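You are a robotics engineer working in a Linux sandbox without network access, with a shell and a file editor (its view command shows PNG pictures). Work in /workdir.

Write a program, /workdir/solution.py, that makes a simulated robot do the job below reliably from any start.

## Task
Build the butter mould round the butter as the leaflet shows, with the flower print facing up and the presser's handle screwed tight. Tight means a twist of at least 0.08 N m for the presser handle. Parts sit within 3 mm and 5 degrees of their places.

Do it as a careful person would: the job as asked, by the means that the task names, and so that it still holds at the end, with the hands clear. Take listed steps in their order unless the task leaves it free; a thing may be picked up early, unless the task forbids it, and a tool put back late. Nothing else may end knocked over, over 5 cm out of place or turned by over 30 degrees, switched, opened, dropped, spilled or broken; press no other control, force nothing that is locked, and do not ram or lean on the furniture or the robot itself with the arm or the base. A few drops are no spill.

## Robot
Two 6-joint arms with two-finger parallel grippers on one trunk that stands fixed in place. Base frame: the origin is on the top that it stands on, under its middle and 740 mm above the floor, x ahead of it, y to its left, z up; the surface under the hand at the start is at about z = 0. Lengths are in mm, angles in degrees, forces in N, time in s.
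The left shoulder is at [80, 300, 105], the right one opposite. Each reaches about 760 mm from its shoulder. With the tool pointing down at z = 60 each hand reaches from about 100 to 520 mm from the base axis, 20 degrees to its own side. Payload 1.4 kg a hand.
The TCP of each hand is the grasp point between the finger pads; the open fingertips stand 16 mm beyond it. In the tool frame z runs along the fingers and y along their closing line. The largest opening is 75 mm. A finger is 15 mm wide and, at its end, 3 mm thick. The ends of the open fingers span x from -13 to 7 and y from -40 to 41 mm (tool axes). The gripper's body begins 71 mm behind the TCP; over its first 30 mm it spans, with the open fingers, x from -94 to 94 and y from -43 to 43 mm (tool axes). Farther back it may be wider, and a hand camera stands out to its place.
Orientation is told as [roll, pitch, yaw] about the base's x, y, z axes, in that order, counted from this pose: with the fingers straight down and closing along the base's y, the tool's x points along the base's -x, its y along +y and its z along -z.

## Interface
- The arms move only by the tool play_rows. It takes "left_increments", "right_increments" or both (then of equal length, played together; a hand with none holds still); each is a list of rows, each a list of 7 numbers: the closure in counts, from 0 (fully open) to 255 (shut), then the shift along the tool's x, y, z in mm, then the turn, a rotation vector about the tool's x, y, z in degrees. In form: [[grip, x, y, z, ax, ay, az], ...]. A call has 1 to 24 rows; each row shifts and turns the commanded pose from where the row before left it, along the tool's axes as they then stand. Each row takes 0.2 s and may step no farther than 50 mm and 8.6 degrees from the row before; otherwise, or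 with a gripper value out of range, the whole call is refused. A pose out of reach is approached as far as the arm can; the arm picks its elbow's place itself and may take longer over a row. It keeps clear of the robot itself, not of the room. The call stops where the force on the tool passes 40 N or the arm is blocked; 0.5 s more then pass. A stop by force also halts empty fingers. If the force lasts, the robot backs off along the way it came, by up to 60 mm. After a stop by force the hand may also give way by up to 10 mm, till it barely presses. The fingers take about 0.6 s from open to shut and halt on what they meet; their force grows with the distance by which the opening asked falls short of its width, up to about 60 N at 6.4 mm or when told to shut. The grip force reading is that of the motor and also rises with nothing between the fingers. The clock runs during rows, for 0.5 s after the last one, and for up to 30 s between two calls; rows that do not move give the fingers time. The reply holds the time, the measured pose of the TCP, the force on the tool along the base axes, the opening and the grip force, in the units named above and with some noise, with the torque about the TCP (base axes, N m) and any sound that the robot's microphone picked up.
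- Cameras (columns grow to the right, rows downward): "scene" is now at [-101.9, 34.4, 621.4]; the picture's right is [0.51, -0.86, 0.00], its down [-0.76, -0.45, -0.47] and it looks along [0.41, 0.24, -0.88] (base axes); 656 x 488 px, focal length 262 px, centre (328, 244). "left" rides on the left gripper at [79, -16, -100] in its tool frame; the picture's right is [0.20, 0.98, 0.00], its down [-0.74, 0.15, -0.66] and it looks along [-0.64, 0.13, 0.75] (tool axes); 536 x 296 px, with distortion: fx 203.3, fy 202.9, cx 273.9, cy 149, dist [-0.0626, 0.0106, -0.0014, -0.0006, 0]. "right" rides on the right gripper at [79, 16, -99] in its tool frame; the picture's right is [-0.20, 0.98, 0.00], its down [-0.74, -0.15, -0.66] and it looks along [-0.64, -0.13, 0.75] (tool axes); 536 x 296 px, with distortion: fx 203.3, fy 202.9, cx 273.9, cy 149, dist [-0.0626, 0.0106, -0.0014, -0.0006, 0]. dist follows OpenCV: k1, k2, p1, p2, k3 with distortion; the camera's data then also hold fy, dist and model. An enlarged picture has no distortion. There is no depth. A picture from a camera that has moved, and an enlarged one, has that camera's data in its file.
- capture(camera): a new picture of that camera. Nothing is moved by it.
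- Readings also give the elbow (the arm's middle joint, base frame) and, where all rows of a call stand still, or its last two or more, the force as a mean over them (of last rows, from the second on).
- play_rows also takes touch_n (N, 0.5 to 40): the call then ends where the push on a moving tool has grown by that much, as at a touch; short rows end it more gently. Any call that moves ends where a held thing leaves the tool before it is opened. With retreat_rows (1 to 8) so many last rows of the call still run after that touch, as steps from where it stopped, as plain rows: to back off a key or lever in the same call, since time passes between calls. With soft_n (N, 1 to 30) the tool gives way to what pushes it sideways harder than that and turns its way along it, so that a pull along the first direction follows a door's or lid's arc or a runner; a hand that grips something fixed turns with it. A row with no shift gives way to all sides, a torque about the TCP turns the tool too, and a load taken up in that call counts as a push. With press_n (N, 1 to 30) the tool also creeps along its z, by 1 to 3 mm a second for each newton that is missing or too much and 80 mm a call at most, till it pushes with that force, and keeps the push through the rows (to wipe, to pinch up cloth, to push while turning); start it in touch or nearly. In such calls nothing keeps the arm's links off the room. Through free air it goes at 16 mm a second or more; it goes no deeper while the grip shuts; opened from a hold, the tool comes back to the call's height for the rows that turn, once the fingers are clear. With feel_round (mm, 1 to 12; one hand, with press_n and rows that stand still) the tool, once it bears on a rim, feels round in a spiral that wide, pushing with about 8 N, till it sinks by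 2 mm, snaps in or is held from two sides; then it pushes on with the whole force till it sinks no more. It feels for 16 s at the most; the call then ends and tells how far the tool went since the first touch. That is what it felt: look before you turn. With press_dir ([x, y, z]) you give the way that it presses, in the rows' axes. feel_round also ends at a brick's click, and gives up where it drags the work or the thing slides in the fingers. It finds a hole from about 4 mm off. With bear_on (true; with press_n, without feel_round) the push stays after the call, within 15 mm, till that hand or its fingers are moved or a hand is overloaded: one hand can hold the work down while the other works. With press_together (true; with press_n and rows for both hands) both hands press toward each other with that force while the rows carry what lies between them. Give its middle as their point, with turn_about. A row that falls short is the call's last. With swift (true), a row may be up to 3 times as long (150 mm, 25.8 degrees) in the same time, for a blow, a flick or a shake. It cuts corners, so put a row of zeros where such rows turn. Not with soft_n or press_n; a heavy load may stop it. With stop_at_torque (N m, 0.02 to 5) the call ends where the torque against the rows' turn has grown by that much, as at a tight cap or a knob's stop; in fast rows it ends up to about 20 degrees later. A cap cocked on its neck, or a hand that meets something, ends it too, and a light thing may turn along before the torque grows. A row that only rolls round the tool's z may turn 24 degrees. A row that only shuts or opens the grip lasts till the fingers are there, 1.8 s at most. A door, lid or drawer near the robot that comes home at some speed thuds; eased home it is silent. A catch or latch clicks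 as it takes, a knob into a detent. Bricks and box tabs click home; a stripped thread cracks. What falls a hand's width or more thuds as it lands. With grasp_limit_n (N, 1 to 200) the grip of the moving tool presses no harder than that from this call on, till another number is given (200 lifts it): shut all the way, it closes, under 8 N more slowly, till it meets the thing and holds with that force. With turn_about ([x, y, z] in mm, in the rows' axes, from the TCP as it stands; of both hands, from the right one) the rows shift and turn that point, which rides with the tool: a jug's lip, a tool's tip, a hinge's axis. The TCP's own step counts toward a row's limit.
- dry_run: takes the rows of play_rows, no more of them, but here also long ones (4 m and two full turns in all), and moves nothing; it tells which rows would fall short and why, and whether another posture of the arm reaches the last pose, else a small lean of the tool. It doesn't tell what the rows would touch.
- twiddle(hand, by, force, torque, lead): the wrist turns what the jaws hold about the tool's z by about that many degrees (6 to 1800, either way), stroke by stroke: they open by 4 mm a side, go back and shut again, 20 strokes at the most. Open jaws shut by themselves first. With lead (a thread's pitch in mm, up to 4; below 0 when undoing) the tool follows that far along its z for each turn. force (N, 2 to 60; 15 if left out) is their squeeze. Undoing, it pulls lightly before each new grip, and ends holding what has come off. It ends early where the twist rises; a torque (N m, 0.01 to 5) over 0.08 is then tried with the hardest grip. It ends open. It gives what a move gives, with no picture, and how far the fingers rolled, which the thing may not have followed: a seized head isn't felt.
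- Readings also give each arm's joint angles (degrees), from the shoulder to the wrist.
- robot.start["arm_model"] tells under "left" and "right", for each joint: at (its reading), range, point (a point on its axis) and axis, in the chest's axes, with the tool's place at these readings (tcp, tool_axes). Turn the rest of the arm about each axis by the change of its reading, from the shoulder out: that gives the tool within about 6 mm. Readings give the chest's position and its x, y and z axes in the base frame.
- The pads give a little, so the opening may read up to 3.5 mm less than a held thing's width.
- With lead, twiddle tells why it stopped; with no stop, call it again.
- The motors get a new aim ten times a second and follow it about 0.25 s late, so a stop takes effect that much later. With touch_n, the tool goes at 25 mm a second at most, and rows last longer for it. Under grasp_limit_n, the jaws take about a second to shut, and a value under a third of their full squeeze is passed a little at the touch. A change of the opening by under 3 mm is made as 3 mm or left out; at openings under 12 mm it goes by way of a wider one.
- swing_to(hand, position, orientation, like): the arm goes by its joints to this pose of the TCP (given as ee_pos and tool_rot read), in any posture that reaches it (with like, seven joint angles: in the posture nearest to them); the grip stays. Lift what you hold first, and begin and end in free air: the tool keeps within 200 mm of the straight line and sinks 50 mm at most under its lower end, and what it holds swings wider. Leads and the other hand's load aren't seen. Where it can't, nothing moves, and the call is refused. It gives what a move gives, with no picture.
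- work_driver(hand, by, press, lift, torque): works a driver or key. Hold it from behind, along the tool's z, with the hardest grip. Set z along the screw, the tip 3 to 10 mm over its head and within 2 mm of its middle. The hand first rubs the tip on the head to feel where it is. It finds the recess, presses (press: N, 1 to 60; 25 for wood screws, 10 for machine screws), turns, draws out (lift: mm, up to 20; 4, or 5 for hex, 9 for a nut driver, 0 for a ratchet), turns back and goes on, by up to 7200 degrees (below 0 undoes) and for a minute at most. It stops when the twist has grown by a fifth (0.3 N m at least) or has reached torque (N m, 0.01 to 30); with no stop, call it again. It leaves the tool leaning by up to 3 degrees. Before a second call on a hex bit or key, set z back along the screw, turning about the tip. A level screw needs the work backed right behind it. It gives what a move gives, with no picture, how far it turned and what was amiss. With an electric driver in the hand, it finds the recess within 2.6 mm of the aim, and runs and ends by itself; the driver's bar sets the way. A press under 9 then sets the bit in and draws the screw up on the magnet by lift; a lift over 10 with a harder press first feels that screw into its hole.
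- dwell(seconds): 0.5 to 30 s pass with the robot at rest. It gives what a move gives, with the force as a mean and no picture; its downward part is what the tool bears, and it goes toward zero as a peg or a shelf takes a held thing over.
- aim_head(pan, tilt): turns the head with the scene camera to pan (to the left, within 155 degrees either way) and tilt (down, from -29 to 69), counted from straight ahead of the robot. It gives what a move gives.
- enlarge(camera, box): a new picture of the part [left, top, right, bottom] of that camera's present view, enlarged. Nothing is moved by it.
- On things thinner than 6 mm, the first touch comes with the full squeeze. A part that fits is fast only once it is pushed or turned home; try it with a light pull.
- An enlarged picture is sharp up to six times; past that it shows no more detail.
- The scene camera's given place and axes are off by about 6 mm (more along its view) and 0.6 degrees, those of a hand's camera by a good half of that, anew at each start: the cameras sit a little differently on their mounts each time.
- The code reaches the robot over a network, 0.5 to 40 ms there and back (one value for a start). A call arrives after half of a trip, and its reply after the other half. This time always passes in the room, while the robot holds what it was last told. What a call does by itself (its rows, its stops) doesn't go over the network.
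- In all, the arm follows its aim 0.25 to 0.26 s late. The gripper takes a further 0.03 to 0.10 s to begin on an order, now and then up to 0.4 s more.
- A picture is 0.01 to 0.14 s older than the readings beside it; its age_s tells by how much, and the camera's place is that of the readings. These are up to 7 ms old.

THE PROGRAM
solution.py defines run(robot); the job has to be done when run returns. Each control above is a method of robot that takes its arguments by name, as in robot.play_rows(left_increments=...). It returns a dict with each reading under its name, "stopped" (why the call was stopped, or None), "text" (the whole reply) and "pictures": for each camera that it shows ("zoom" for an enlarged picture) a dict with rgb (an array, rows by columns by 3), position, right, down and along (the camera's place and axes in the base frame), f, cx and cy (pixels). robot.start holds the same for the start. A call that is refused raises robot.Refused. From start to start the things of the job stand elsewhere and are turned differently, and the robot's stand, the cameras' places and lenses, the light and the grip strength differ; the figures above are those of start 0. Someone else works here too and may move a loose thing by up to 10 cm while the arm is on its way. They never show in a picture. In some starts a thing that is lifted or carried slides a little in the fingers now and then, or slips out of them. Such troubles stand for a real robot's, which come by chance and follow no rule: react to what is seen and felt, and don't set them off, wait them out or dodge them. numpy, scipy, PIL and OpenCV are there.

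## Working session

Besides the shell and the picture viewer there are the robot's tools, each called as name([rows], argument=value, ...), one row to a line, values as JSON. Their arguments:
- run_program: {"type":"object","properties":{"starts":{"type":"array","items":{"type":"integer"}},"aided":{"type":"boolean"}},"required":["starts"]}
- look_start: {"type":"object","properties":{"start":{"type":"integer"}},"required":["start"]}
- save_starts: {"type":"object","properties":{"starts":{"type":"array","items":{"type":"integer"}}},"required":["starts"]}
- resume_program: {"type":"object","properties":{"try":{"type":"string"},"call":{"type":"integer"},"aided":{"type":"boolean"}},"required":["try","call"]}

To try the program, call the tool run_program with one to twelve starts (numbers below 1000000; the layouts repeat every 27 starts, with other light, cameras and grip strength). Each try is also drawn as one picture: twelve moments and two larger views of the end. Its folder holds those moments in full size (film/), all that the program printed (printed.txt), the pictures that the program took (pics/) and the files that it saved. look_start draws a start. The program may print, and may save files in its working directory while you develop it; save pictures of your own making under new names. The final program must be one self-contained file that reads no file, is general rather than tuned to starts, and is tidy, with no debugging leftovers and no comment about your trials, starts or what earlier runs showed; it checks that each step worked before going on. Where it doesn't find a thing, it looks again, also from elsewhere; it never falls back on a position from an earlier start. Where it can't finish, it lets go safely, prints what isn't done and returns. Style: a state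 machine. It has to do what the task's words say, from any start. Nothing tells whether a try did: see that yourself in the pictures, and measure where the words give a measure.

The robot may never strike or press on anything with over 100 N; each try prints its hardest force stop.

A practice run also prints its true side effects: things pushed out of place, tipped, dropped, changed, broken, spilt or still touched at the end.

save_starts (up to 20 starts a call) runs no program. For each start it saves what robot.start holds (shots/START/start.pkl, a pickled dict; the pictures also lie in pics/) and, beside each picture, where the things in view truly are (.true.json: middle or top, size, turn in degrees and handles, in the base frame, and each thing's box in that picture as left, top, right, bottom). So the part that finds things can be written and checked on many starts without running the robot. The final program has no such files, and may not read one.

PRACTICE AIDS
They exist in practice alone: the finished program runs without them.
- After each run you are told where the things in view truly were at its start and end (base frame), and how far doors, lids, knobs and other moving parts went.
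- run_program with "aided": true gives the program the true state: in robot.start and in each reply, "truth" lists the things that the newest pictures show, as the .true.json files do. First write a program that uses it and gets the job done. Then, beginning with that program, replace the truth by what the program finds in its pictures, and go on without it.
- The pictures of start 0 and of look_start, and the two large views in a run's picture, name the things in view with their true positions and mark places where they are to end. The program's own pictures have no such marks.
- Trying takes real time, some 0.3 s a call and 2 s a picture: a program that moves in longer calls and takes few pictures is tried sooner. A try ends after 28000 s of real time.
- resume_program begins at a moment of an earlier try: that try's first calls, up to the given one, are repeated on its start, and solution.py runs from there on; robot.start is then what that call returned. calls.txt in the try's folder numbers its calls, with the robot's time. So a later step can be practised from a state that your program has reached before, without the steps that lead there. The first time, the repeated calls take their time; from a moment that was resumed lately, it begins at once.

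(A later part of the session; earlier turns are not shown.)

run_program(starts=[333,339,340,341,342,343,344,345,346,347,348,349], aided=true)

```text
start 333: the program ran to its end; ended at 1229 s after 746 calls; force stops 0; side effects: none; picture: runs/085_start333/film.png
truly, at the start (base frame, mm): butter mould base middle [420.0, -217.0, 18.0], turned -89.0 degrees; flower print plate middle [280.0, -700.0, 6.0], turned 57.0 degrees; chilled butter block middle [233.0, -198.0, 24.0], turned -69.0 degrees; grooved side board middle [200.0, 59.0, 46.0], turned -52.0 degrees; end board middle [156.0, -35.0, 42.0], turned 38.0 degrees; clamping yoke middle [418.0, 142.0, 21.0], turned -174.0 degrees; grooved side board middle [163.0, 31.0, 46.0], turned -52.0 degrees; end board middle [98.0, 40.0, 42.0], turned 38.0 degrees; clamping yoke middle [316.0, 124.0, 21.0], turned -6.0 degrees; presser plate middle [177.0, -556.0, 15.0], turned -69.0 degrees; presser handle middle [390.0, -689.0, 17.0], turned 26.0 degrees; butter saucer middle [346.0, -479.0, 6.0], turned -87.0 degrees; leaflet middle [649.0, -256.0, 133.0], turned -98.0 degrees; cream crock middle [567.0, 253.0, 97.0], turned -87.0 degrees; board rack middle [163.0, 31.0, 11.0], turned -52.0 degrees
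truly, at the end (base frame, mm): butter mould base middle [420.0, -217.0, 18.0], turned -89.0 degrees; chilled butter block middle [421.0, -217.0, 64.0], turned 91.0 degrees; grooved side board middle [459.0, -216.0, 58.0], turned 91.0 degrees; end board middle [156.0, -35.0, 42.0], turned 38.0 degrees; clamping yoke middle [418.0, 142.0, 21.0], turned -174.0 degrees; grooved side board middle [386.0, -217.0, 58.0], turned 91.0 degrees; end board middle [416.0, -155.0, 65.0], turned -89.0 degrees; clamping yoke middle [316.0, 124.0, 21.0], turned -6.0 degrees; presser plate middle [177.0, -556.0, 15.0], turned -69.0 degrees; presser handle middle [390.0, -689.0, 17.0], turned 26.0 degrees
A step has not worked: the arm stopped in row 6 (right hand): the held thing left the tool.
A step has not worked: the end 1 does not go in.
A step has not worked: the side 2 does not sit right.
A step has not worked: the side 1 is not under the hand.
A step has not worked: the side 1 is not under the hand.
A step has not worked: the side 1 is not where it was put.
A step has not worked: the side 1 is gone.
A step has not worked: the side 1 is gone.
A step has not worked: the side 1 is not to be found.
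A step has not worked: the side 1 is gone.
A step has not worked: the side 1 is gone.
A step has not worked: the side 1 is gone.
A step has not worked: the side 1 is gone.
Not done: side B, end B, yoke A, yoke B, presser, handle (the side 1 is gone).

start 339: the program ran to its end; ended at 1059 s after 812 calls; force stops 0; side effects: none; picture: runs/085_start339/film.png
truly, at the start (base frame, mm): butter mould base middle [263.0, -75.0, 18.0], turned -23.0 degrees; flower print plate middle [464.0, -65.0, 6.0], turned -87.0 degrees; chilled butter block middle [264.0, -321.0, 24.0], turned 86.0 degrees; grooved side board middle [337.0, 241.0, 46.0], turned -92.0 degrees; end board middle [243.0, 197.0, 42.0], turned -2.0 degrees; clamping yoke middle [99.0, 97.0, 21.0], turned -167.0 degrees; grooved side board middle [291.0, 243.0, 46.0], turned -92.0 degrees; end board middle [246.0, 291.0, 42.0], turned -2.0 degrees; clamping yoke middle [163.0, 221.0, 21.0], turned 27.0 degrees; presser plate middle [338.0, -465.0, 15.0], turned -76.0 degrees; presser handle middle [461.0, -455.0, 17.0], turned -45.0 degrees; butter saucer middle [413.0, -287.0, 6.0], turned -79.0 degrees; board rack middle [291.0, 243.0, 11.0], turned -92.0 degrees; cream crock middle [528.0, 468.0, 97.0], turned -79.0 degrees; leaflet middle [615.0, 101.0, 133.0], turned -87.0 degrees; milk setting bowl middle [697.0, -467.0, 42.0], turned -79.0 degrees
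truly, at the end (base frame, mm): butter mould base middle [263.0, -75.0, 18.0], turned -23.0 degrees; chilled butter block middle [262.0, -75.0, 64.0], turned 157.0 degrees; grooved side board middle [276.0, -45.0, 58.0], turned -23.0 degrees; end board middle [206.0, -51.0, 62.0], turned -24.0 degrees; clamping yoke middle [187.0, -42.0, 87.0], turned 157.0 degrees; grooved side board middle [250.0, -104.0, 58.0], turned 157.0 degrees; end board middle [319.0, -98.0, 62.0], turned -23.0 degrees; clamping yoke middle [339.0, -107.0, 87.0], turned -23.0 degrees; presser plate middle [262.0, -74.0, 103.0], turned -24.0 degrees; presser handle middle [262.0, -74.0, 130.0], turned 99.0 degrees
A step has not worked: the butter does not sit right.
The mould is built and its handle is tight.

start 340: the program ran to its end; ended at 1084 s after 805 calls; force stops 0; side effects: none; picture: runs/085_start340/film.png
truly, at the start (base frame, mm): butter mould base middle [295.0, 129.0, 18.0], turned 154.0 degrees; flower print plate middle [199.0, -36.0, 6.0], turned -69.0 degrees; chilled butter block middle [405.0, -117.0, 28.0], turned 66.0 degrees; grooved side board middle [468.0, 354.0, 46.0], turned -104.0 degrees; end board middle [368.0, 330.0, 42.0], turned -14.0 degrees; clamping yoke middle [173.0, 460.0, 21.0], turned 141.0 degrees; grooved side board middle [424.0, 365.0, 46.0], turned -104.0 degrees; end board middle [390.0, 421.0, 42.0], turned -14.0 degrees; clamping yoke middle [418.0, 595.0, 21.0], turned -99.0 degrees; presser plate middle [225.0, -253.0, 15.0], turned 173.0 degrees; presser handle middle [341.0, -241.0, 17.0], turned -11.0 degrees; milk setting bowl middle [507.0, -406.0, 42.0], turned -103.0 degrees; butter saucer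 middle [412.0, -108.0, 6.0], turned -129.0 degrees; board rack middle [424.0, 365.0, 11.0], turned -104.0 degrees; leaflet middle [657.0, -20.0, 133.0], turned -102.0 degrees
truly, at the end (base frame, mm): butter mould base middle [295.0, 129.0, 18.0], turned 154.0 degrees; flower print plate middle [295.0, 128.0, 34.0], turned -27.0 degrees; grooved side board middle [310.0, 158.0, 58.0], turned -27.0 degrees; end board middle [351.0, 102.0, 62.0], turned 153.0 degrees; clamping yoke middle [370.0, 92.0, 87.0], turned 153.0 degrees; grooved side board middle [281.0, 100.0, 58.0], turned 153.0 degrees; end board middle [240.0, 156.0, 62.0], turned 153.0 degrees; clamping yoke middle [221.0, 166.0, 87.0], turned 153.0 degrees; presser plate middle [294.0, 129.0, 103.0], turned -28.0 degrees; presser handle middle [294.0, 129.0, 130.0], turned 105.0 degrees
The mould is built and its handle is tight.

start 341: the program ran to its end; ended at 1077 s after 800 calls; force stops 0; side effects: none; picture: runs/085_start341/film.png
truly, at the start (base frame, mm): butter mould base middle [442.0, 178.0, 18.0], turned 64.0 degrees; flower print plate middle [205.0, 63.0, 6.0], turned -67.0 degrees; chilled butter block middle [265.0, 182.0, 24.0], turned -112.0 degrees; grooved side board middle [553.0, 455.0, 46.0], turned -101.0 degrees; end board middle [454.0, 427.0, 42.0], turned -11.0 degrees; clamping yoke middle [321.0, 567.0, 21.0], turned 27.0 degrees; grooved side board middle [508.0, 464.0, 46.0], turned -101.0 degrees; end board middle [472.0, 519.0, 42.0], turned -11.0 degrees; clamping yoke middle [221.0, 404.0, 21.0], turned 173.0 degrees; presser plate middle [130.0, -106.0, 15.0], turned 139.0 degrees; presser handle middle [357.0, -189.0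, 17.0], turned -71.0 degrees; milk setting bowl middle [531.0, -328.0, 42.0], turned -104.0 degrees; butter saucer middle [348.0, -46.0, 6.0], turned -104.0 degrees; board rack middle [508.0, 464.0, 11.0], turned -101.0 degrees
truly, at the end (base frame, mm): butter mould base middle [442.0, 178.0, 18.0], turned 64.0 degrees; grooved side board middle [413.0, 192.0, 58.0], turned 64.0 degrees; end board middle [415.0, 123.0, 62.0], turned -116.0 degrees; clamping yoke middle [405.0, 104.0, 87.0], turned -116.0 degrees; grooved side board middle [471.0, 164.0, 58.0], turned -116.0 degrees; end board middle [469.0, 233.0, 62.0], turned -116.0 degrees; clamping yoke middle [478.0, 253.0, 87.0], turned 64.0 degrees; presser plate middle [441.0, 178.0, 103.0], turned 62.0 degrees; presser handle middle [441.0, 178.0, 130.0], turned 152.0 degrees
A step has not worked: the plate is not under the hand.
The mould is built and its handle is tight.

start 342: the program ran to its end; ended at 1005 s after 766 calls; force stops 0; side effects: none; picture: runs/085_start342/film.png
truly, at the start (base frame, mm): butter mould base middle [259.0, -223.0, 18.0], turned -85.0 degrees; flower print plate middle [112.0, -468.0, 6.0], turned 134.0 degrees; chilled butter block middle [433.0, -261.0, 24.0], turned 134.0 degrees; grooved side board middle [259.0, 90.0, 46.0], turned -76.0 degrees; end board middle [180.0, 23.0, 42.0], turned 14.0 degrees; clamping yoke middle [411.0, -161.0, 21.0], turned -61.0 degrees; grooved side board middle [214.0, 79.0, 46.0], turned -76.0 degrees; end board middle [158.0, 114.0, 42.0], turned 14.0 degrees; clamping yoke middle [252.0, 272.0, 21.0], turned 50.0 degrees; presser plate middle [156.0, -606.0, 15.0], turned 25.0 degrees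; presser handle middle [406.0, -690.0, 17.0], turned -177.0 degrees; butter saucer middle [392.0, -450.0, 6.0], turned -82.0 degrees; cream crock middle [548.0, 298.0, 97.0], turned -82.0 degrees; board rack middle [214.0, 79.0, 11.0], turned -76.0 degrees; leaflet middle [651.0, -146.0, 133.0], turned -89.0 degrees; milk setting bowl middle [666.0, -645.0, 42.0], turned -82.0 degrees
truly, at the end (base frame, mm): butter mould base middle [258.0, -223.0, 18.0], turned -86.0 degrees; chilled butter block middle [257.0, -222.0, 64.0], turned -86.0 degrees; grooved side board middle [226.0, -225.0, 58.0], turned 94.0 degrees; end board middle [254.0, -161.0, 62.0], turned -86.0 degrees; clamping yoke middle [264.0, -306.0, 87.0], turned -86.0 degrees; grooved side board middle [291.0, -221.0, 58.0], turned -86.0 degrees; end board middle [263.0, -284.0, 62.0], turned -86.0 degrees; clamping yoke middle [252.0, -140.0, 87.0], turned -86.0 degrees; presser plate middle [258.0, -221.0, 103.0], turned -88.0 degrees; presser handle middle [258.0, -221.0, 130.0], turned -134.0 degrees
The mould is built and its handle is tight.

start 343: the program ran to its end; ended at 1140 s after 850 calls; force stops 0; side effects: none; picture: runs/085_start343/film.png
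truly, at the start (base frame, mm): butter mould base middle [293.0, 56.0, 18.0], turned -96.0 degrees; flower print plate middle [102.0, -94.0, 6.0], turned -144.0 degrees; chilled butter block middle [462.0, 7.0, 24.0], turned 65.0 degrees; grooved side board middle [424.0, 310.0, 46.0], turned -84.0 degrees; end board middle [338.0, 253.0, 42.0], turned 6.0 degrees; clamping yoke middle [154.0, 166.0, 21.0], turned 171.0 degrees; grooved side board middle [379.0, 305.0, 46.0], turned -84.0 degrees; end board middle [328.0, 347.0, 42.0], turned 6.0 degrees; clamping yoke middle [204.0, 408.0, 21.0], turned -164.0 degrees; presser plate middle [212.0, -306.0, 15.0], turned 71.0 degrees; presser handle middle [223.0, -195.0, 17.0], turned -14.0 degrees; board rack middle [379.0, 305.0, 11.0], turned -84.0 degrees; butter saucer middle [333.0, -189.0, 6.0], turned -96.0 degrees; milk setting bowl middle [553.0, -444.0, 42.0], turned -96.0 degrees; cream crock middle [661.0, 500.0, 97.0], turned -96.0 degrees; leaflet middle [646.0, -33.0, 133.0], turned -101.0 degrees
truly, at the end (base frame, mm): butter mould base middle [293.0, 56.0, 18.0], turned -96.0 degrees; chilled butter block middle [292.0, 56.0, 64.0], turned 84.0 degrees; grooved side board middle [325.0, 52.0, 58.0], turned -96.0 degrees; end board middle [301.0, 117.0, 62.0], turned 83.0 degrees; clamping yoke middle [284.0, -27.0, 87.0], turned 84.0 degrees; grooved side board middle [261.0, 60.0, 58.0], turned 84.0 degrees; end board middle [287.0, -5.0, 62.0], turned -97.0 degrees; clamping yoke middle [302.0, 139.0, 87.0], turned -96.0 degrees; presser plate middle [294.0, 57.0, 103.0], turned -98.0 degrees; presser handle middle [294.0, 57.0, 130.0], turned -173.0 degrees
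The mould is built and its handle is tight.

start 344: the program ran to its end; ended at 1398 s after 1020 calls; force stops 0; side effects: none; picture: runs/085_start344/film.png
truly, at the start (base frame, mm): butter mould base middle [423.0, -207.0, 18.0], turned 115.0 degrees; flower print plate middle [204.0, -281.0, 6.0], turned -64.0 degrees; chilled butter block middle [97.0, -459.0, 24.0], turned 80.0 degrees; grooved side board middle [240.0, 48.0, 46.0], turned -96.0 degrees; end board middle [144.0, 11.0, 42.0], turned -6.0 degrees; clamping yoke middle [372.0, 357.0, 21.0], turned 108.0 degrees; grooved side board middle [194.0, 53.0, 46.0], turned -96.0 degrees; end board middle [153.0, 104.0, 42.0], turned -6.0 degrees; clamping yoke middle [415.0, 89.0, 21.0], turned 91.0 degrees; presser plate middle [205.0, -572.0, 15.0], turned 161.0 degrees; presser handle middle [360.0, -616.0, 17.0], turned 158.0 degrees; butter saucer middle [332.0, -444.0, 6.0], turned -94.0 degrees; cream crock middle [633.0, 258.0, 97.0], turned -94.0 degrees; leaflet middle [661.0, -288.0, 133.0], turned -93.0 degrees; board rack middle [194.0, 53.0, 11.0], turned -96.0 degrees; milk setting bowl middle [562.0, -689.0, 42.0], turned -94.0 degrees
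truly, at the end (base frame, mm): butter mould base middle [423.0, -207.0, 18.0], turned 115.0 degrees; chilled butter block middle [422.0, -206.0, 64.0], turned -67.0 degrees; grooved side board middle [453.0, -194.0, 58.0], turned -66.0 degrees; end board middle [397.0, -151.0, 62.0], turned -66.0 degrees; clamping yoke middle [457.0, -283.0, 87.0], turned 114.0 degrees; grooved side board middle [393.0, -220.0, 58.0], turned 114.0 degrees; end board middle [448.0, -263.0, 62.0], turned -66.0 degrees; clamping yoke middle [389.0, -131.0, 87.0], turned 114.0 degrees; presser plate middle [422.0, -205.0, 103.0], turned -67.0 degrees; presser handle middle [422.0, -205.0, 130.0], turned -117.0 degrees
A step has not worked: the butter does not sit right.
A step has not worked: the side 1 does not sit right.
The mould is built and its handle is tight.

start 345: the program ran to its end; ended at 1156 s after 843 calls; force stops 0; side effects: none; picture: runs/085_start345/film.png
truly, at the start (base frame, mm): butter mould base middle [327.0, 22.0, 18.0], turned -61.0 degrees; flower print plate middle [186.0, -211.0, 6.0], turned -170.0 degrees; chilled butter block middle [212.0, -408.0, 24.0], turned 112.0 degrees; grooved side board middle [320.0, 283.0, 46.0], turned -84.0 degrees; end board middle [234.0, 227.0, 42.0], turned 6.0 degrees; clamping yoke middle [452.0, 329.0, 21.0], turned -148.0 degrees; grooved side board middle [275.0, 278.0, 46.0], turned -84.0 degrees; end board middle [224.0, 320.0, 42.0], turned 6.0 degrees; clamping yoke middle [379.0, 476.0, 21.0], turned -24.0 degrees; presser plate middle [386.0, -448.0, 15.0], turned 84.0 degrees; presser handle middle [250.0, -271.0, 17.0], turned 102.0 degrees; butter saucer middle [371.0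, -219.0, 6.0], turned -84.0 degrees; board rack middle [275.0, 278.0, 11.0], turned -84.0 degrees; cream crock middle [548.0, 524.0, 97.0], turned -84.0 degrees; leaflet middle [660.0, 179.0, 133.0], turned -89.0 degrees; milk setting bowl middle [639.0, -422.0, 42.0], turned -84.0 degrees
truly, at the end (base frame, mm): butter mould base middle [327.0, 22.0, 18.0], turned -61.0 degrees; chilled butter block middle [326.0, 22.0, 64.0], turned 119.0 degrees; grooved side board middle [355.0, 38.0, 58.0], turned -61.0 degrees; end board middle [357.0, -31.0, 62.0], turned -62.0 degrees; clamping yoke middle [287.0, 95.0, 87.0], turned -61.0 degrees; grooved side board middle [298.0, 7.0, 58.0], turned 119.0 degrees; end board middle [297.0, 76.0, 62.0], turned -61.0 degrees; clamping yoke middle [367.0, -50.0, 87.0], turned -61.0 degrees; presser plate middle [327.0, 21.0, 103.0], turned -63.0 degrees; presser handle middle [327.0, 21.0, 130.0], turned 176.0 degrees
The mould is built and its handle is tight.

start 346: the program ran to its end; ended at 1852 s after 1240 calls; force stops 0; side effects: none; picture: runs/085_start346/film.png
truly, at the start (base frame, mm): butter mould base middle [400.0, 23.0, 18.0], turned -24.0 degrees; flower print plate middle [169.0, -34.0, 6.0], turned 66.0 degrees; chilled butter block middle [302.0, -450.0, 24.0], turned -4.0 degrees; grooved side board middle [417.0, 279.0, 46.0], turned -103.0 degrees; end board middle [317.0, 254.0, 42.0], turned -13.0 degrees; clamping yoke middle [188.0, 468.0, 21.0], turned -31.0 degrees; grooved side board middle [372.0, 290.0, 46.0], turned -103.0 degrees; end board middle [338.0, 346.0, 42.0], turned -13.0 degrees; clamping yoke middle [332.0, 486.0, 21.0], turned 177.0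 degrees; presser plate middle [189.0, -320.0, 15.0], turned -72.0 degrees; presser handle middle [287.0, -364.0, 17.0], turned 173.0 degrees; board rack middle [372.0, 290.0, 11.0], turned -103.0 degrees; butter saucer middle [347.0, -240.0, 6.0], turned -90.0 degrees; milk setting bowl middle [593.0, -469.0, 42.0], turned -90.0 degrees; cream crock middle [599.0, 481.0, 97.0], turned -90.0 degrees; leaflet middle [686.0, -25.0, 133.0], turned -91.0 degrees
truly, at the end (base frame, mm): butter mould base middle [400.0, 23.0, 18.0], turned -24.0 degrees; chilled butter block middle [399.0, 22.0, 64.0], turned -24.0 degrees; grooved side board middle [412.0, 52.0, 58.0], turned -24.0 degrees; end board middle [343.0, 48.0, 62.0], turned -24.0 degrees; clamping yoke middle [475.0, -11.0, 87.0], turned -24.0 degrees; grooved side board middle [386.0, -7.0, 58.0], turned 156.0 degrees; end board middle [456.0, -2.0, 62.0], turned -24.0 degrees; clamping yoke middle [323.0, 57.0, 87.0], turned -24.0 degrees; presser plate middle [400.0, 22.0, 103.0], turned -26.0 degrees; presser handle middle [400.0, 22.0, 130.0], turned -155.0 degrees
A step has not worked: the handle is not under the hand.
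A step has not worked: the handle has come off the stud.
A step has not worked: the right arm has no clear way.
The mould is built and its handle is tight.

start 347: the program ran to its end; ended at 1196 s after 881 calls; force stops 0; side effects: none; picture: runs/085_start347/film.png
truly, at the start (base frame, mm): butter mould base middle [398.0, 187.0, 18.0], turned -19.0 degrees; flower print plate middle [149.0, -6.0, 6.0], turned 99.0 degrees; chilled butter block middle [257.0, -64.0, 24.0], turned -101.0 degrees; grooved side board middle [453.0, 466.0, 46.0], turned -110.0 degrees; end board middle [350.0, 454.0, 42.0], turned -20.0 degrees; clamping yoke middle [524.0, 490.0, 21.0], turned 171.0 degrees; grooved side board middle [409.0, 482.0, 46.0], turned -110.0 degrees; end board middle [383.0, 543.0, 42.0], turned -20.0 degrees; clamping yoke middle [444.0, 745.0, 21.0], turned -63.0 degrees; presser plate middle [53.0, -125.0, 15.0], turned 51.0 degrees; presser handle middle [269.0, -235.0, 17.0], turned -39.0 degrees; milk setting bowl middle [534.0, -302.0, 42.0], turned -102.0 degrees; board rack middle [409.0, 482.0, 11.0], turned -110.0 degrees; butter saucer middle [342.0, -27.0, 6.0], turned -102.0 degrees
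truly, at the end (base frame, mm): butter mould base middle [398.0, 187.0, 18.0], turned -19.0 degrees; grooved side board middle [409.0, 218.0, 58.0], turned -20.0 degrees; end board middle [339.0, 208.0, 62.0], turned -20.0 degrees; clamping yoke middle [320.0, 216.0, 87.0], turned 160.0 degrees; grooved side board middle [387.0, 157.0, 58.0], turned 160.0 degrees; end board middle [456.0, 167.0, 62.0], turned 160.0 degrees; clamping yoke middle [475.0, 160.0, 87.0], turned -20.0 degrees; presser plate middle [397.0, 188.0, 103.0], turned 159.0 degrees; presser handle middle [397.0, 188.0, 130.0], turned -50.0 degrees
The mould is built and its handle is tight.

start 348: the program ran to its end; ended at 1351 s after 1010 calls; force stops 0; side effects: none; picture: runs/085_start348/film.png
truly, at the start (base frame, mm): butter mould base middle [300.0, -186.0, 18.0], turned 18.0 degrees; flower print plate middle [487.0, -554.0, 6.0], turned -133.0 degrees; chilled butter block middle [494.0, -190.0, 24.0], turned -86.0 degrees; grooved side board middle [343.0, 160.0, 46.0], turned -52.0 degrees; end board middle [300.0, 66.0, 42.0], turned 38.0 degrees; clamping yoke middle [254.0, -71.0, 21.0], turned 117.0 degrees; grooved side board middle [307.0, 131.0, 46.0], turned -52.0 degrees; end board middle [242.0, 140.0, 42.0], turned 38.0 degrees; clamping yoke middle [258.0, 335.0, 21.0], turned -156.0 degrees; presser plate middle [195.0, -441.0, 15.0], turned 123.0 degrees; presser handle middle [336.0, -418.0, 17.0], turned 73.0 degrees; board rack middle [307.0, 131.0, 11.0], turned -52.0 degrees; cream crock middle [522.0, 414.0, 97.0], turned -78.0 degrees; butter saucer middle [428.0, -344.0, 6.0], turned -78.0 degrees; leaflet middle [646.0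, 2.0, 133.0], turned -64.0 degrees
truly, at the end (base frame, mm): butter mould base middle [300.0, -186.0, 18.0], turned 18.0 degrees; chilled butter block middle [300.0, -186.0, 64.0], turned -162.0 degrees; grooved side board middle [290.0, -156.0, 58.0], turned 18.0 degrees; end board middle [241.0, -205.0, 62.0], turned 18.0 degrees; clamping yoke middle [379.0, -161.0, 87.0], turned 18.0 degrees; grooved side board middle [309.0, -217.0, 58.0], turned -162.0 degrees; end board middle [358.0, -167.0, 62.0], turned 18.0 degrees; clamping yoke middle [221.0, -212.0, 87.0], turned -162.0 degrees; presser plate middle [299.0, -186.0, 103.0], turned -164.0 degrees; presser handle middle [299.0, -186.0, 130.0], turned -84.0 degrees
A step has not worked: the butter does not sit right.
A step has not worked: the arm stopped in row 5 (right hand): the held thing left the tool.
The mould is built and its handle is tight.

start 349: the program ran to its end; ended at 1105 s after 832 calls; force stops 0; side effects: none; picture: runs/085_start349/film.png
truly, at the start (base frame, mm): butter mould base middle [285.0, -239.0, 18.0], turned 162.0 degrees; flower print plate middle [186.0, -416.0, 6.0], turned 94.0 degrees; chilled butter block middle [36.0, -492.0, 24.0], turned 128.0 degrees; grooved side board middle [343.0, 19.0, 46.0], turned -104.0 degrees; end board middle [242.0, -4.0, 42.0], turned -14.0 degrees; clamping yoke middle [452.0, -30.0, 21.0], turned -19.0 degrees; grooved side board middle [298.0, 30.0, 46.0], turned -104.0 degrees; end board middle [265.0, 87.0, 42.0], turned -14.0 degrees; clamping yoke middle [124.0, -69.0, 21.0], turned -169.0 degrees; presser plate middle [200.0, -675.0, 15.0], turned -28.0 degrees; presser handle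 middle [402.0, -505.0, 17.0], turned -177.0 degrees; leaflet middle [609.0, -269.0, 133.0], turned -99.0 degrees; butter saucer middle [306.0, -461.0, 6.0], turned -97.0 degrees; cream crock middle [642.0, 225.0, 97.0], turned -97.0 degrees; board rack middle [298.0, 30.0, 11.0], turned -104.0 degrees; milk setting bowl middle [522.0, -718.0, 42.0], turned -97.0 degrees
truly, at the end (base frame, mm): butter mould base middle [285.0, -239.0, 18.0], turned 162.0 degrees; chilled butter block middle [285.0, -239.0, 64.0], turned 162.0 degrees; grooved side board middle [294.0, -207.0, 58.0], turned -18.0 degrees; end board middle [226.0, -218.0, 62.0], turned -18.0 degrees; clamping yoke middle [205.0, -212.0, 87.0], turned -18.0 degrees; grooved side board middle [274.0, -269.0, 58.0], turned 162.0 degrees; end board middle [343.0, -258.0, 62.0], turned -18.0 degrees; clamping yoke middle [363.0, -264.0, 87.0], turned -18.0 degrees; presser plate middle [283.0, -237.0, 103.0], turned -20.0 degrees; presser handle middle [283.0, -237.0, 130.0], turned 64.0 degrees
The mould is built and its handle is tight.
```

```bash
cd /workdir; cp final_v19.py solution.py; grep -n "SETBACK\|LEG\|CHECK\|pushed\|RUMMAGE\|adopt" runs/085_start333/log.txt | cut -c1-170 | sed -n '14,80p'
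```

```text
585: 230   279 adopt side 1 0.66 [75. 52. 69. 58. 73. 53. 72. 56.]
592: 230   279 LEG side 1 right side B lean 0.00 [-75.   0.  72.] 1.15 [ 453.61 -213.59   19.77] 12
733: 264   353 pushed 0 [ 0.11  0.15 -0.32  0.14 -0.03 -0.1 ] [0.3, 0.3, 0.3]
841: 279   372 CHECK side 1 True [-0.36  0.12 -0.02  0.01 -0.01 -0.17]
847: 279   372 LEG end 1 right end B lean 20.00 [-3.42  0.   78.76] 0.42 [ 422.45 -274.51   27.66] 11.40
1076: 317   437 pushed 0 [-5.42  0.19 68.47  0.08  1.33 -0.02] [3.3, -0.2, 3.1]
1128: 322   450 pushed 1.00 [-2.78 -1.03 67.67 -0.14  1.29 -0.13] [0.9, -0.4, 3.0]
1180: 327   463 pushed 2.00 [-2.85 -1.08 65.97 -0.06  1.14  0.27] [-0.2, -0.4, 3.7]
1233: 332   476 pushed 3.00 [-1.8   0.42 67.04  0.01  1.03  0.04] [-1.2, 0.2, 1.7]
1284: 335   476 SETBACK the end 1 does not go in
1288: 336   483 LEG end 1 right end A lean 29.39 [ 4.01  0.27 80.84] 0.19 [ 420.43 -151.94   27.87] 11.40
1462: 354   512 pushed 0 [-4.36  0.84 67.78 -0.19  1.64 -0.44] [1.8, 0.8, 2.7]
1520: 359   525 pushed 1.00 [-5.42 -1.19 67.19 -0.27  1.73 -0.12] [0.9, 0.1, 3.9]
1573: 364   538 pushed 2.00 [-5.47 -2.48 67.04 -0.5   1.86  0.07] [-1.2, 0.6, 2.8]
1626: 369   550 pushed 3.00 [ 2.14  1.61 57.94  0.14  0.07  0.02] [-3.0, -1.5, -2.3]
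1753: 385   574 CHECK end 1 True [ 0.27  0.05  0.06 -0.17  0.04  0.41]
1760: 385   574 LEG side 2 right side A lean 0.00 [-75.   0.  72.] 0.63 [ 389.35 -214.28   19.75] 12
1865: 406   610 CHECK side 2 True [ 0.62  0.07  0.38 -3.97 -0.03  0.04]
1871: 406   610 SETBACK the side 2 does not sit right
1908: 419   624 LEG side 2 right side A lean 0.00 [-75.  -0.  72.] 0.45 [ 389.3  -214.32   19.72] 12
2002: 441   660 CHECK side 2 True [ 0.45  0.09  0.05 -2.05  0.04 -0.01]
2009: 441   660 LEG side 1 left side B lean 60.00 [-96.66   0.    65.63] 4.15 [ 453.48 -212.99   19.74] 12
2024: 451   687 SETBACK the side 1 is not under the hand
2061: 465   702 LEG side 1 left side B lean 65.00 [-97.06   0.    64.65] 4.65 [ 453.23 -213.62   19.73] 12
2069: 468   716 LEG side 1 left side B lean 65.00 [-97.06   0.    64.65] 4.73 [ 453.23 -213.62   19.73] 12
2083: 474   722 SETBACK the side 1 is not under the hand
2120: 488   738 LEG side 1 left side B lean 55.00 [-96.19   0.    66.5 ] 5.15 [ 453.25 -213.55   19.72] 12
2239: 511   786 CHECK side 1 True [-0.23  1.02 -0.14 -2.74 -0.13 -0.27]
2246: 511   786 LEG side 2 right side A lean 0.00 [-75.  -0.  72.] 1.05 [ 389.28 -214.82   19.7 ] 12
2351: 536   837 CHECK side 2 True [ 0.41  0.05  0.07 -3.58  0.02  0.03]
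2352: 536   837 SETBACK the side 1 is not where it was put
2398: 552   852 RUMMAGE side 1 0 [ 443.31 -155.89   92.36]
2425: 558   873 RUMMAGE side 1 1 [ 471.63 -163.75   76.05]
2450: 560   873 adopt side 1 0.42 [-10. -19. -17. -11. -31. -25. -36. -22.   0.   0.   0.   1.]
2458: 560   873 LEG side 1 left None lean 0.00 [-75.  -0.  72.] 8.92 [255. 225.   0.] 12
2467: 568   902 SETBACK the side 1 is gone
2512: 584   917 RUMMAGE side 1 0 [ 446.76 -160.57   89.06]
2538: 590   938 RUMMAGE side 1 1 [ 469.12 -162.45   75.48]
2563: 592   938 adopt side 1 0.42 [-17. -22.  -1. -18.   1.  -1.   4.   3.  -1.  -1.  -1.  -1.]
2571: 592   938 LEG side 1 right None lean 45.00 [-82.07   0.    71.91] 10.43 [ 120. -630.    0.] 12
2580: 596   950 SETBACK the side 1 is gone
2625: 610   959 RUMMAGE side 1 0 [ 402.86 -153.89  130.75]
2658: 618   981 RUMMAGE side 1 1 [ 457.68 -212.56   59.17]
2684: 623   992 RUMMAGE side 1 2 [ 473.23 -184.97   74.99]
2709: 625   992 adopt side 1 0.40 [  7.   4.   4.   9.  -5.  -3. -22.  18.   0.  -0.   4.   2.]
2710: 625   992 SETBACK the side 1 is not to be found
2761: 640  1010 RUMMAGE side 1 0 [ 453.33 -167.79   76.98]
2783: 646  1031 RUMMAGE side 1 1 [ 471.66 -188.7    77.  ]
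2808: 648  1031 adopt side 1 0.50 [28. 10. 26. 12. 29. 12. 29. 12. 12. 12. 11. 18.]
2816: 648  1031 LEG side 1 left None lean -20.00 [78.42  0.   73.09] 9.36 [435.  45.   0.] 12
2825: 656  1061 SETBACK the side 1 is gone
2870: 672  1076 RUMMAGE side 1 0 [ 455.37 -165.91   76.44]
2894: 678  1098 RUMMAGE side 1 1 [ 457.18 -173.86   74.33]
2919: 680  1098 adopt side 1 0.49 [-29.   2. -24.   1.  -8.  -5. -10.  -5.  21.  12.  20.   8.]
2927: 680  1098 LEG side 1 left None lean -35.00 [80.74  0.   72.55] 9.31 [435.  45.   0.] 12
2936: 687  1125 SETBACK the side 1 is gone
2981: 703  1140 RUMMAGE side 1 0 [ 449.06 -163.94   80.72]
3005: 709  1160 RUMMAGE side 1 1 [ 488.8 -163.3   42.9]
3030: 711  1160 adopt side 1 0.47 [-26. -22. -28. -19. -20.  -3. -25.  -3.   8.  11.  27.  11.]
3038: 711  1160 LEG side 1 right None lean 30.00 [-80.     0.    73.11] 10.59 [ 120. -630.    0.] 12
3048: 715  1172 SETBACK the side 1 is gone
3093: 730  1184 RUMMAGE side 1 0 [ 460.81 -160.14   74.41]
3119: 738  1206 RUMMAGE side 1 1 [ 470.47 -160.43   75.28]
3144: 740  1206 adopt side 1 0.49 [-20. -35. -22. -25.   0.   1.   1.   1.  27.  10.  29.  12.]
3152: 740  1206 LEG side 1 right None lean 45.00 [-82.07   0.    71.91] 10.22 [ 120. -630.    0.] 12
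3161: 744  1219 SETBACK the side 1 is gone
```

```bash
cd /workdir; grep -h "SETBACK\|LEG handle\|STUD\|stroke\| regrip [0-9]\|RUMMAGE\|adopt\|ERR regrip" runs/085_start346/log.txt | cut -c1-150; echo; grep -h "STUD" runs/085_*/log.txt | awk '{print $4}' | sort | uniq -c | tr '\n' ' '; grep -h "END real" runs/085_*/log.txt
```

```text
 544   753 LEG handle right None lean -40.00 [ 3.86  0.   39.6 ] 7.04 [210. -90.   0.] 36
 578   801 LEG handle left handle lean 20.00 [-2.05  0.   40.64] 3.79 [397.22  25.47 102.84] 36
 589   828 SETBACK the handle is not under the hand
 599   843 LEG handle right None lean 50.00 [-4.6   0.   38.86] 7.28 [165.  90.   0.] 36
 632   888 LEG handle left handle lean 20.00 [-2.05  0.   40.64] 3.84 [397.06  25.8  102.86] 36
 676   958 stroke 10.05 9 [ 7  9  8  6  8 10  6  9] [-5.7, 3.2, -3.2] 14.90 [ 1.62 -0.24  9.14]
 682   964 STUD 0.68 8.69 9.05
 682   964   ERR regrip handle [-0.32 -0.05 -0.33] tilt 0.11 0
 682   964 regrip 9.05 lean 25.00 125.23 False [-1.24 -0.53 85.12 -0.18 -0.04 -1.47]
 699   988 stroke 7.29 22 [7 7 9 7 6 5 8 6] [-3.9, 2.0, -1.5] 15.00 [-0.41  0.56  6.76]
 706   996 STUD 0.64 7.43 7.99
 706   996   ERR regrip handle [-0.84 -1.01 -0.4 ] tilt 0.20 0
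 706   996 regrip 7.99 lean 25.00 131.45 False [ 0.97 -0.27 85.11 -0.2   0.03 -1.53]
 723  1020 stroke 9.38 35 [9 7 7 9 7 5 4 5] [-2.7, 2.1, 0.5] 15.20 [0.35 0.3  6.3 ]
 730  1028 STUD 0.67 6.73 6.94
 730  1028   ERR regrip handle [-0.49 -0.15 -0.44] tilt 0.15 0
 730  1028 regrip 6.94 lean 25.00 131.52 False [ 0.41  0.11 85.12 -0.22 -0.01 -1.67]
 747  1052 stroke 5.33 48 [ 6 11  6  8  4  5  9  6] [-5.5, 3.2, -2.8] 14.90 [0.49 0.77 3.63]
 754  1060 STUD 0.66 5.67 5.79
 754  1060   ERR regrip handle [-1.18 -0.61 -0.6 ] tilt 0.18 0
 754  1060 regrip 5.79 lean 25.00 131.76 False [ 0.71  0.12 85.11 -0.23 -0.07 -1.58]
 772  1084 stroke 7.82 61 [ 7  8  4  9 10  4  5  6] [-4.2, 1.8, -1.3] 15.20 [ 0.91 -2.16 13.92]
 779  1092 STUD 0.63 4.11 4.12
 779  1092   ERR regrip handle [-0.06 -0.37 -0.49] tilt 0.31 0
 779  1092 regrip 4.12 lean 25.00 132.10 False [-0.61  3.72 93.88 -0.37  0.1  -8.45]
 795  1122 stroke 3.81 73 [11 10 10  7  9  6  5  5] [-6.4, 3.0, -0.3] 14.80 [ 2.69 -5.5  10.09]
 802  1130 STUD 0.61 11.49 11.81
 802  1130   ERR regrip handle [-0.39 -0.62 -0.69] tilt 0.81 0
 802  1130 regrip 11.81 lean 25.00 129.82 False [-4.28  3.39 85.   -0.27 -0.1   0.04]
 819  1160 stroke 11.47 86 [ 6  5 10  7  4  6  6  8] [-6.9, 2.5, 0.2] 15.30 [ 1.76 -5.95 10.63]
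 826  1168 STUD 0.57 10.84 11.22
 826  1168   ERR regrip handle [-0.78 -0.71 -0.29] tilt 0.79 0
 826  1168 regrip 11.22 lean 25.00 131.59 False [-3.78  3.7  85.   -0.28 -0.09  0.01]
 843  1196 stroke 11.31 99 [9 7 6 6 7 8 4 9] [-4.4, 1.7, -1.5] 14.90 [-1.13 -4.14 10.59]
 850  1203 STUD 0.53 10.20 10.23
 850  1203   ERR regrip handle [-1.21 -1.57 -1.28] tilt 1.07 0
 850  1203 regrip 10.23 lean 25.00 131.34 False [-1.4   2.99 85.   -0.31 -0.01  0.03]
 867  1229 stroke 10.45 112 [4 6 6 5 7 4 7 6] [-5.7, 1.5, -3.3] 14.50 [-0.37 -4.37  9.  ]
 874  1237 STUD 0.73 9.64 9.48
 874  1237   ERR regrip handle [-0.64 -0.56 -1.02] tilt 0.48 0
 874  1237 regrip 9.48 lean 25.00 130.87 False [-0.75  2.3  85.   -0.13 -0.04 -0.07]
 893  1267 stroke 9.90 125 [3 5 9 6 5 6 3 5] [-7.2, 3.3, -1.2] 14.90 [-2.02 -2.74  8.51]
 900  1274 STUD 0.58 8.41 9.44
 900  1274   ERR regrip handle [-1.83 -1.24 -1.06] tilt 1.10 0
 900  1274 regrip 9.44 lean 25.00 131.05 False [ 0.43  2.37 85.01 -0.28  0.03  0.02]
 918  1303 stroke 8.63 138 [6 8 9 5 8 5 7 7] [-4.3, 1.9, 0.6] 15.00 [-1.17 -4.6   7.59]
 925  1310 STUD 0.75 8.91 8.73
 925  1310   ERR regrip handle [-1.28 -0.94 -0.78] tilt 0.37 0
 925  1310 regrip 8.73 lean 25.00 130.11 False [ 0.22  2.61 84.99 -0.17  0.   -0.09]
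 942  1337 stroke 9.02 151 [ 6 10  5  5  7  6 10  8] [-4.3, 2.1, -0.2] 14.60 [-1.31 -4.49  8.97]
 949  1345 STUD 0.67 9.07 8.78
 949  1345   ERR regrip handle [-0.38 -0.87 -0.73] tilt 0.41 0
 949  1345 regrip 8.78 lean 25.00 130.88 False [ 0.18  2.28 84.99 -0.17  0.01  0.04]
 967  1374 stroke 6.01 164 [ 4  6  7  6  7 12  5 11] [-4.9, 1.8, -0.7] 14.90 [-1.91 -1.81  5.46]
 974  1381 STUD 0.75 8.53 8.36
 974  1381   ERR regrip handle [-0.74 -0.71 -1.14] tilt 0.19 0
 974  1381 regrip 8.36 lean 25.00 130.30 False [ 1.5   1.22 85.   -0.08  0.02 -0.11]
 991  1410 stroke 9.05 177 [ 7  4  4 10 11  6  3  6] [-3.4, 0.8, -1.3] 15.30 [ 0.93 -1.56  8.41]
 998  1418 STUD 0.71 8.90 9.11
 998  1418   ERR regrip handle [-0.1  -0.14 -0.38] tilt 0.24 0
 998  1418 regrip 9.11 lean 25.00 130.69 False [-0.92 -0.56 85.    0.01 -0.02  0.01]
1015  1445 stroke 9.78 190 [15  4  5  8 10  6  7 10] [-5.1, 2.3, -1.1] 15.20 [-0.87 -4.33  9.53]
1022  1453 STUD 0.39 8.54 7.57
1022  1453   ERR regrip handle [ 1.02 -7.21  0.28] tilt 0.10 0
1022  1453 SETBACK the handle has come off the stud
1032  1473 RUMMAGE handle 0 [406.23  19.78 109.87]
1038  1495 RUMMAGE handle 1 [397.46  19.   136.9 ]
1040  1495 adopt handle 0.63 [ 25.  -3.  -3.  25.  30.  -2.  -2.  30. -11. -15. -15. -11.]
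1043  1511 RUMMAGE presser 0 [397.2   19.7  104.11]
1049  1530 RUMMAGE presser 1 [396.97  19.37 103.8 ]
1051  1530 adopt presser 0.78 [27. 27. 27. 27.]
1062  1546 SETBACK the right arm has no clear way
1095  1597 LEG handle right handle lean 25.00 [-2.54  0.   40.44] 4.44 [399.05  26.33 102.88] 36
1154  1701 stroke 9.49 9 [ 8  4  7  8  7  5  5 10] [-3.9, -5.9, -4.3] 14.80 [2.55 0.95 8.44]
1160  1707 STUD 0.66 8.58 9.42
1160  1707   ERR regrip handle [-0.24 -0.57 -0.08] tilt 0.50 0
1160  1707 regrip 9.42 lean 25.00 103.95 False [-2.49 -2.28 85.01  0.18 -0.04 -0.04]
1175  1735 stroke 8.16 20 [ 6  7  3  4  9  5 10 11] [0.6, -0.3, 0.8] 15.10 [ 3.68 -0.17  7.78]
1181  1742 STUD 0.63 8.26 8.59
1181  1742   ERR regrip handle [-0.36 -1.26 -0.91] tilt 0.03 0
1181  1742 regrip 8.59 lean 25.00 109.60 False [-2.91 -0.24 85.01  0.01 -0.04 -0.07]
1196  1773 stroke 9.22 31 [10 12 10  4  5  8  9 -3] [-4.9, -6.1, -3.8] 14.40 [ 4.02 -1.    9.54]
1202  1780 STUD 0.57 8.65 8.32
1202  1780   ERR regrip handle [-0.64 -0.86 -1.18] tilt 0.04 0
1202  1780 regrip 8.32 lean 25.00 109.93 False [-0.19  0.43 84.99 -0.02  0.01  0.04]
1217  1806 stroke 4.16 42 [5 6 7 6 4 6 8 4] [-3.8, -5.3, -0.6] 14.90 [ 0.11 -1.13  2.3 ]
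1223  1813 STUD 0.68 1.18 1.19
1223  1813   ERR regrip handle [-0.17 -0.18 -0.24] tilt 0.40 0
1223  1813 regrip 1.19 lean 25.00 109.80 False [-0.   -1.02 85.07  0.07 -0.02 -0.2 ]
1231  1829 stroke 5.75 45 [ 6  4  6  8  4 22 19 28] [1.8, 1.0, 0.6] 16.10 [0.76 0.41 7.15]
1237  1832 STUD 0.74 0.93 0.93
1237  1832   ERR regrip handle [-0.29 -0.8  -0.44] tilt 0.21 0
1237  1832 regrip 0.93 lean 25.00 28.34 True [-0.79  0.04 85.14 -0.14 -0.1  -1.51]

      1 0.15       1 0.39       2 0.50       1 0.51       2 0.52       1 0.53       1 0.54       3 0.57       4 0.58       3 0.59       5 0.60       4 0.61       8 0.62       8 0.63       8 0.64       8 0.65       8 0.66       6 0.67       7 0.68       6 0.69       2 0.70       6 0.71       3 0.73       2 0.74       2 0.75  746  1229 END real 3288.82 cpu 404.16
 812  1059 END real 3165.57 cpu 288.53
 805  1084 END real 3251.67 cpu 296.19
 800  1077 END real 3361.70 cpu 331.93
 766  1005 END real 3103.42 cpu 287.01
 850  1140 END real 3495.89 cpu 345.95
1020  1398 END real 4136.03 cpu 442.32
 843  1156 END real 3635.56 cpu 366.96
1240  1852 END real 5475.81 cpu 581.56
 881  1196 END real 3594.52 cpu 364.53
1010  1351 END real 3938.16 cpu 392.80
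 832  1105 END real 3371.30 cpu 341.10
```

```bash
cd /workdir; sed -n '847,1130p' runs/085_start333/log.txt | grep -v " note \|mishap\|whole\|  off " | cut -c1-190 | tail -62
```

```text
 279   372 LEG end 1 right end B lean 20.00 [-3.42  0.   78.76] 0.42 [ 422.45 -274.51   27.66] 11.40
 279   372 == approach end 1
 280   379 travel right [ 83.23   7.87  85.3   67.73  15.03 -47.56] 1
 283   387 == grasp end 1
 283   387 travel right [ 83.4    7.23  99.06  54.46  15.16 -47.57] 2
 286   388   ERR grasp end [0.4  0.07 0.01] tilt 0.13 0
 292   396  TRUTH end(98,39,42 y39 t1)
 292   396 grasp [ 1.17  0.31  1.32 -0.3   0.18  0.13] 10.20 54.70
 293   397  TRUTH end(97,38,61 y39 t0) board rack(163,30,11 y-52 t0)
 293   397 == carry end 1
 293   397 travel right [ 3.69 10.36 72.49 73.34  0.02 -2.38] 4
 294   402  TRUTH end(381,-152,169 y-53 t1)
 295   404  TRUTH end(418,-275,163 y-88 t0)
 297   406  TRUTH end(420,-277,143 y-89 t0)
 297   406   fk  [ 0.1  -1.08 82.84 -0.08  0.2  -0.04] [-0.48 -0.67  0.43 -0.56 -0.55  0.39]
 297   406 == line_up end 1
 300   406   ERR watch end [0.59 0.34 0.66] tilt 0.36 0
 300   406 watch [ 1.46 -1.52 81.66 -0.09 -0.31  0.17] in hand [ 1.9   0.05  1.92  0.02  0.73 -0.01]
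 301   413  TRUTH end(421,-279,135 y-89 t0)
 301   413   fk  [ 0.72  1.24 74.27 -0.16 -0.28 -0.29] [-0.11 -0.81  0.48 -0.75 -0.72  0.43]
 302   414  TRUTH end(422,-280,136 y-89 t1)
 302   414   fk  [-0.28  0.18 75.12  0.    0.24 -0.27] [-0.1  -0.51  0.16 -0.38 -0.54  0.22]
 305   414   ERR watch end [1.   1.   1.28] tilt 0.29 1
 305   414 watch [-0.27  1.15 75.28 -0.    0.26 -0.36] in hand [1.95 0.08 1.91 0.05 0.72 0.01]
 306   420  TRUTH end(422,-280,134 y-90 t1)
 306   420   fk  [-0.74  1.16 73.05  0.13  0.3  -0.3 ] [-0.   -0.51  0.61 -0.66 -0.39 -0.36]
 307   421  TRUTH end(422,-279,133 y-89 t0)
 307   421   fk  [ 0.17 -0.2  70.88 -0.13  0.07 -0.1 ] [ 0.03  0.68  0.25 -0.45  0.17 -0.41]
 310   421   ERR watch end [0.08 0.9  0.2 ] tilt 0.18 0
 310   421 watch [-0.52  1.15 71.2  -0.07  0.   -0.06] in hand [1.93 0.09 1.99 0.08 0.8  0.01]
 311   428  TRUTH end(422,-280,133 y-90 t1)
 311   428   fk  [-0.74  2.39 71.32  0.3   0.08 -0.44] [ 0.18  0.58  0.51 -0.55 -0.13  0.17]
 312   429  TRUTH end(422,-279,132 y-89 t0)
 312   429   fk  [-0.61  0.7  70.78  0.1   0.05  0.03] [ 0.15  0.6   0.42 -0.44  0.29 -0.27]
 313   430  TRUTH end(421,-278,132 y-90 t0)
 313   430   fk  [ 0.16 -0.07 70.49  0.05 -0.15 -0.14] [ 0.09  0.51  0.5  -0.08  0.36  0.11]
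 316   430   ERR watch end [-0.13  0.46  0.3 ] tilt 0.11 0
 316   430 watch [ 0.27  0.39 70.3   0.14 -0.11 -0.25] in hand [1.93 0.11 1.98 0.09 0.75 0.01]
 316   430 == push end 1
 317   437  TRUTH side(455,-216,58 y91 t4) end(426,-278,130 y-89 t2)
 317   437 pushed 0 [-5.42  0.19 68.47  0.08  1.33 -0.02] [3.3, -0.2, 3.1]
 320   437  no regain 0.45 0.45
 320   437  MISHAP side 1 [0.14 0.39 0.39 0.3  0.3 ] [ 0.08  0.27  0.15 -3.52 -0.02  0.17]
 320   437   ERR watch end [0.12 0.52 0.14] tilt 1.49 2
 320   437 watch [-3.05  0.17 68.15  0.15  1.48 -0.  ] in hand [1.92 0.13 2.02 0.11 0.56 0.03]
 321   448  TRUTH butter(420,-217,64 y91 t0) side(453,-216,58 y91 t1) end(426,-277,129 y-89 t2)
 322   450  TRUTH side(452,-216,58 y91 t0) end(426,-276,129 y-89 t2)
 322   450 pushed 1.00 [-2.78 -1.03 67.67 -0.14  1.29 -0.13] [0.9, -0.4, 3.0]
```

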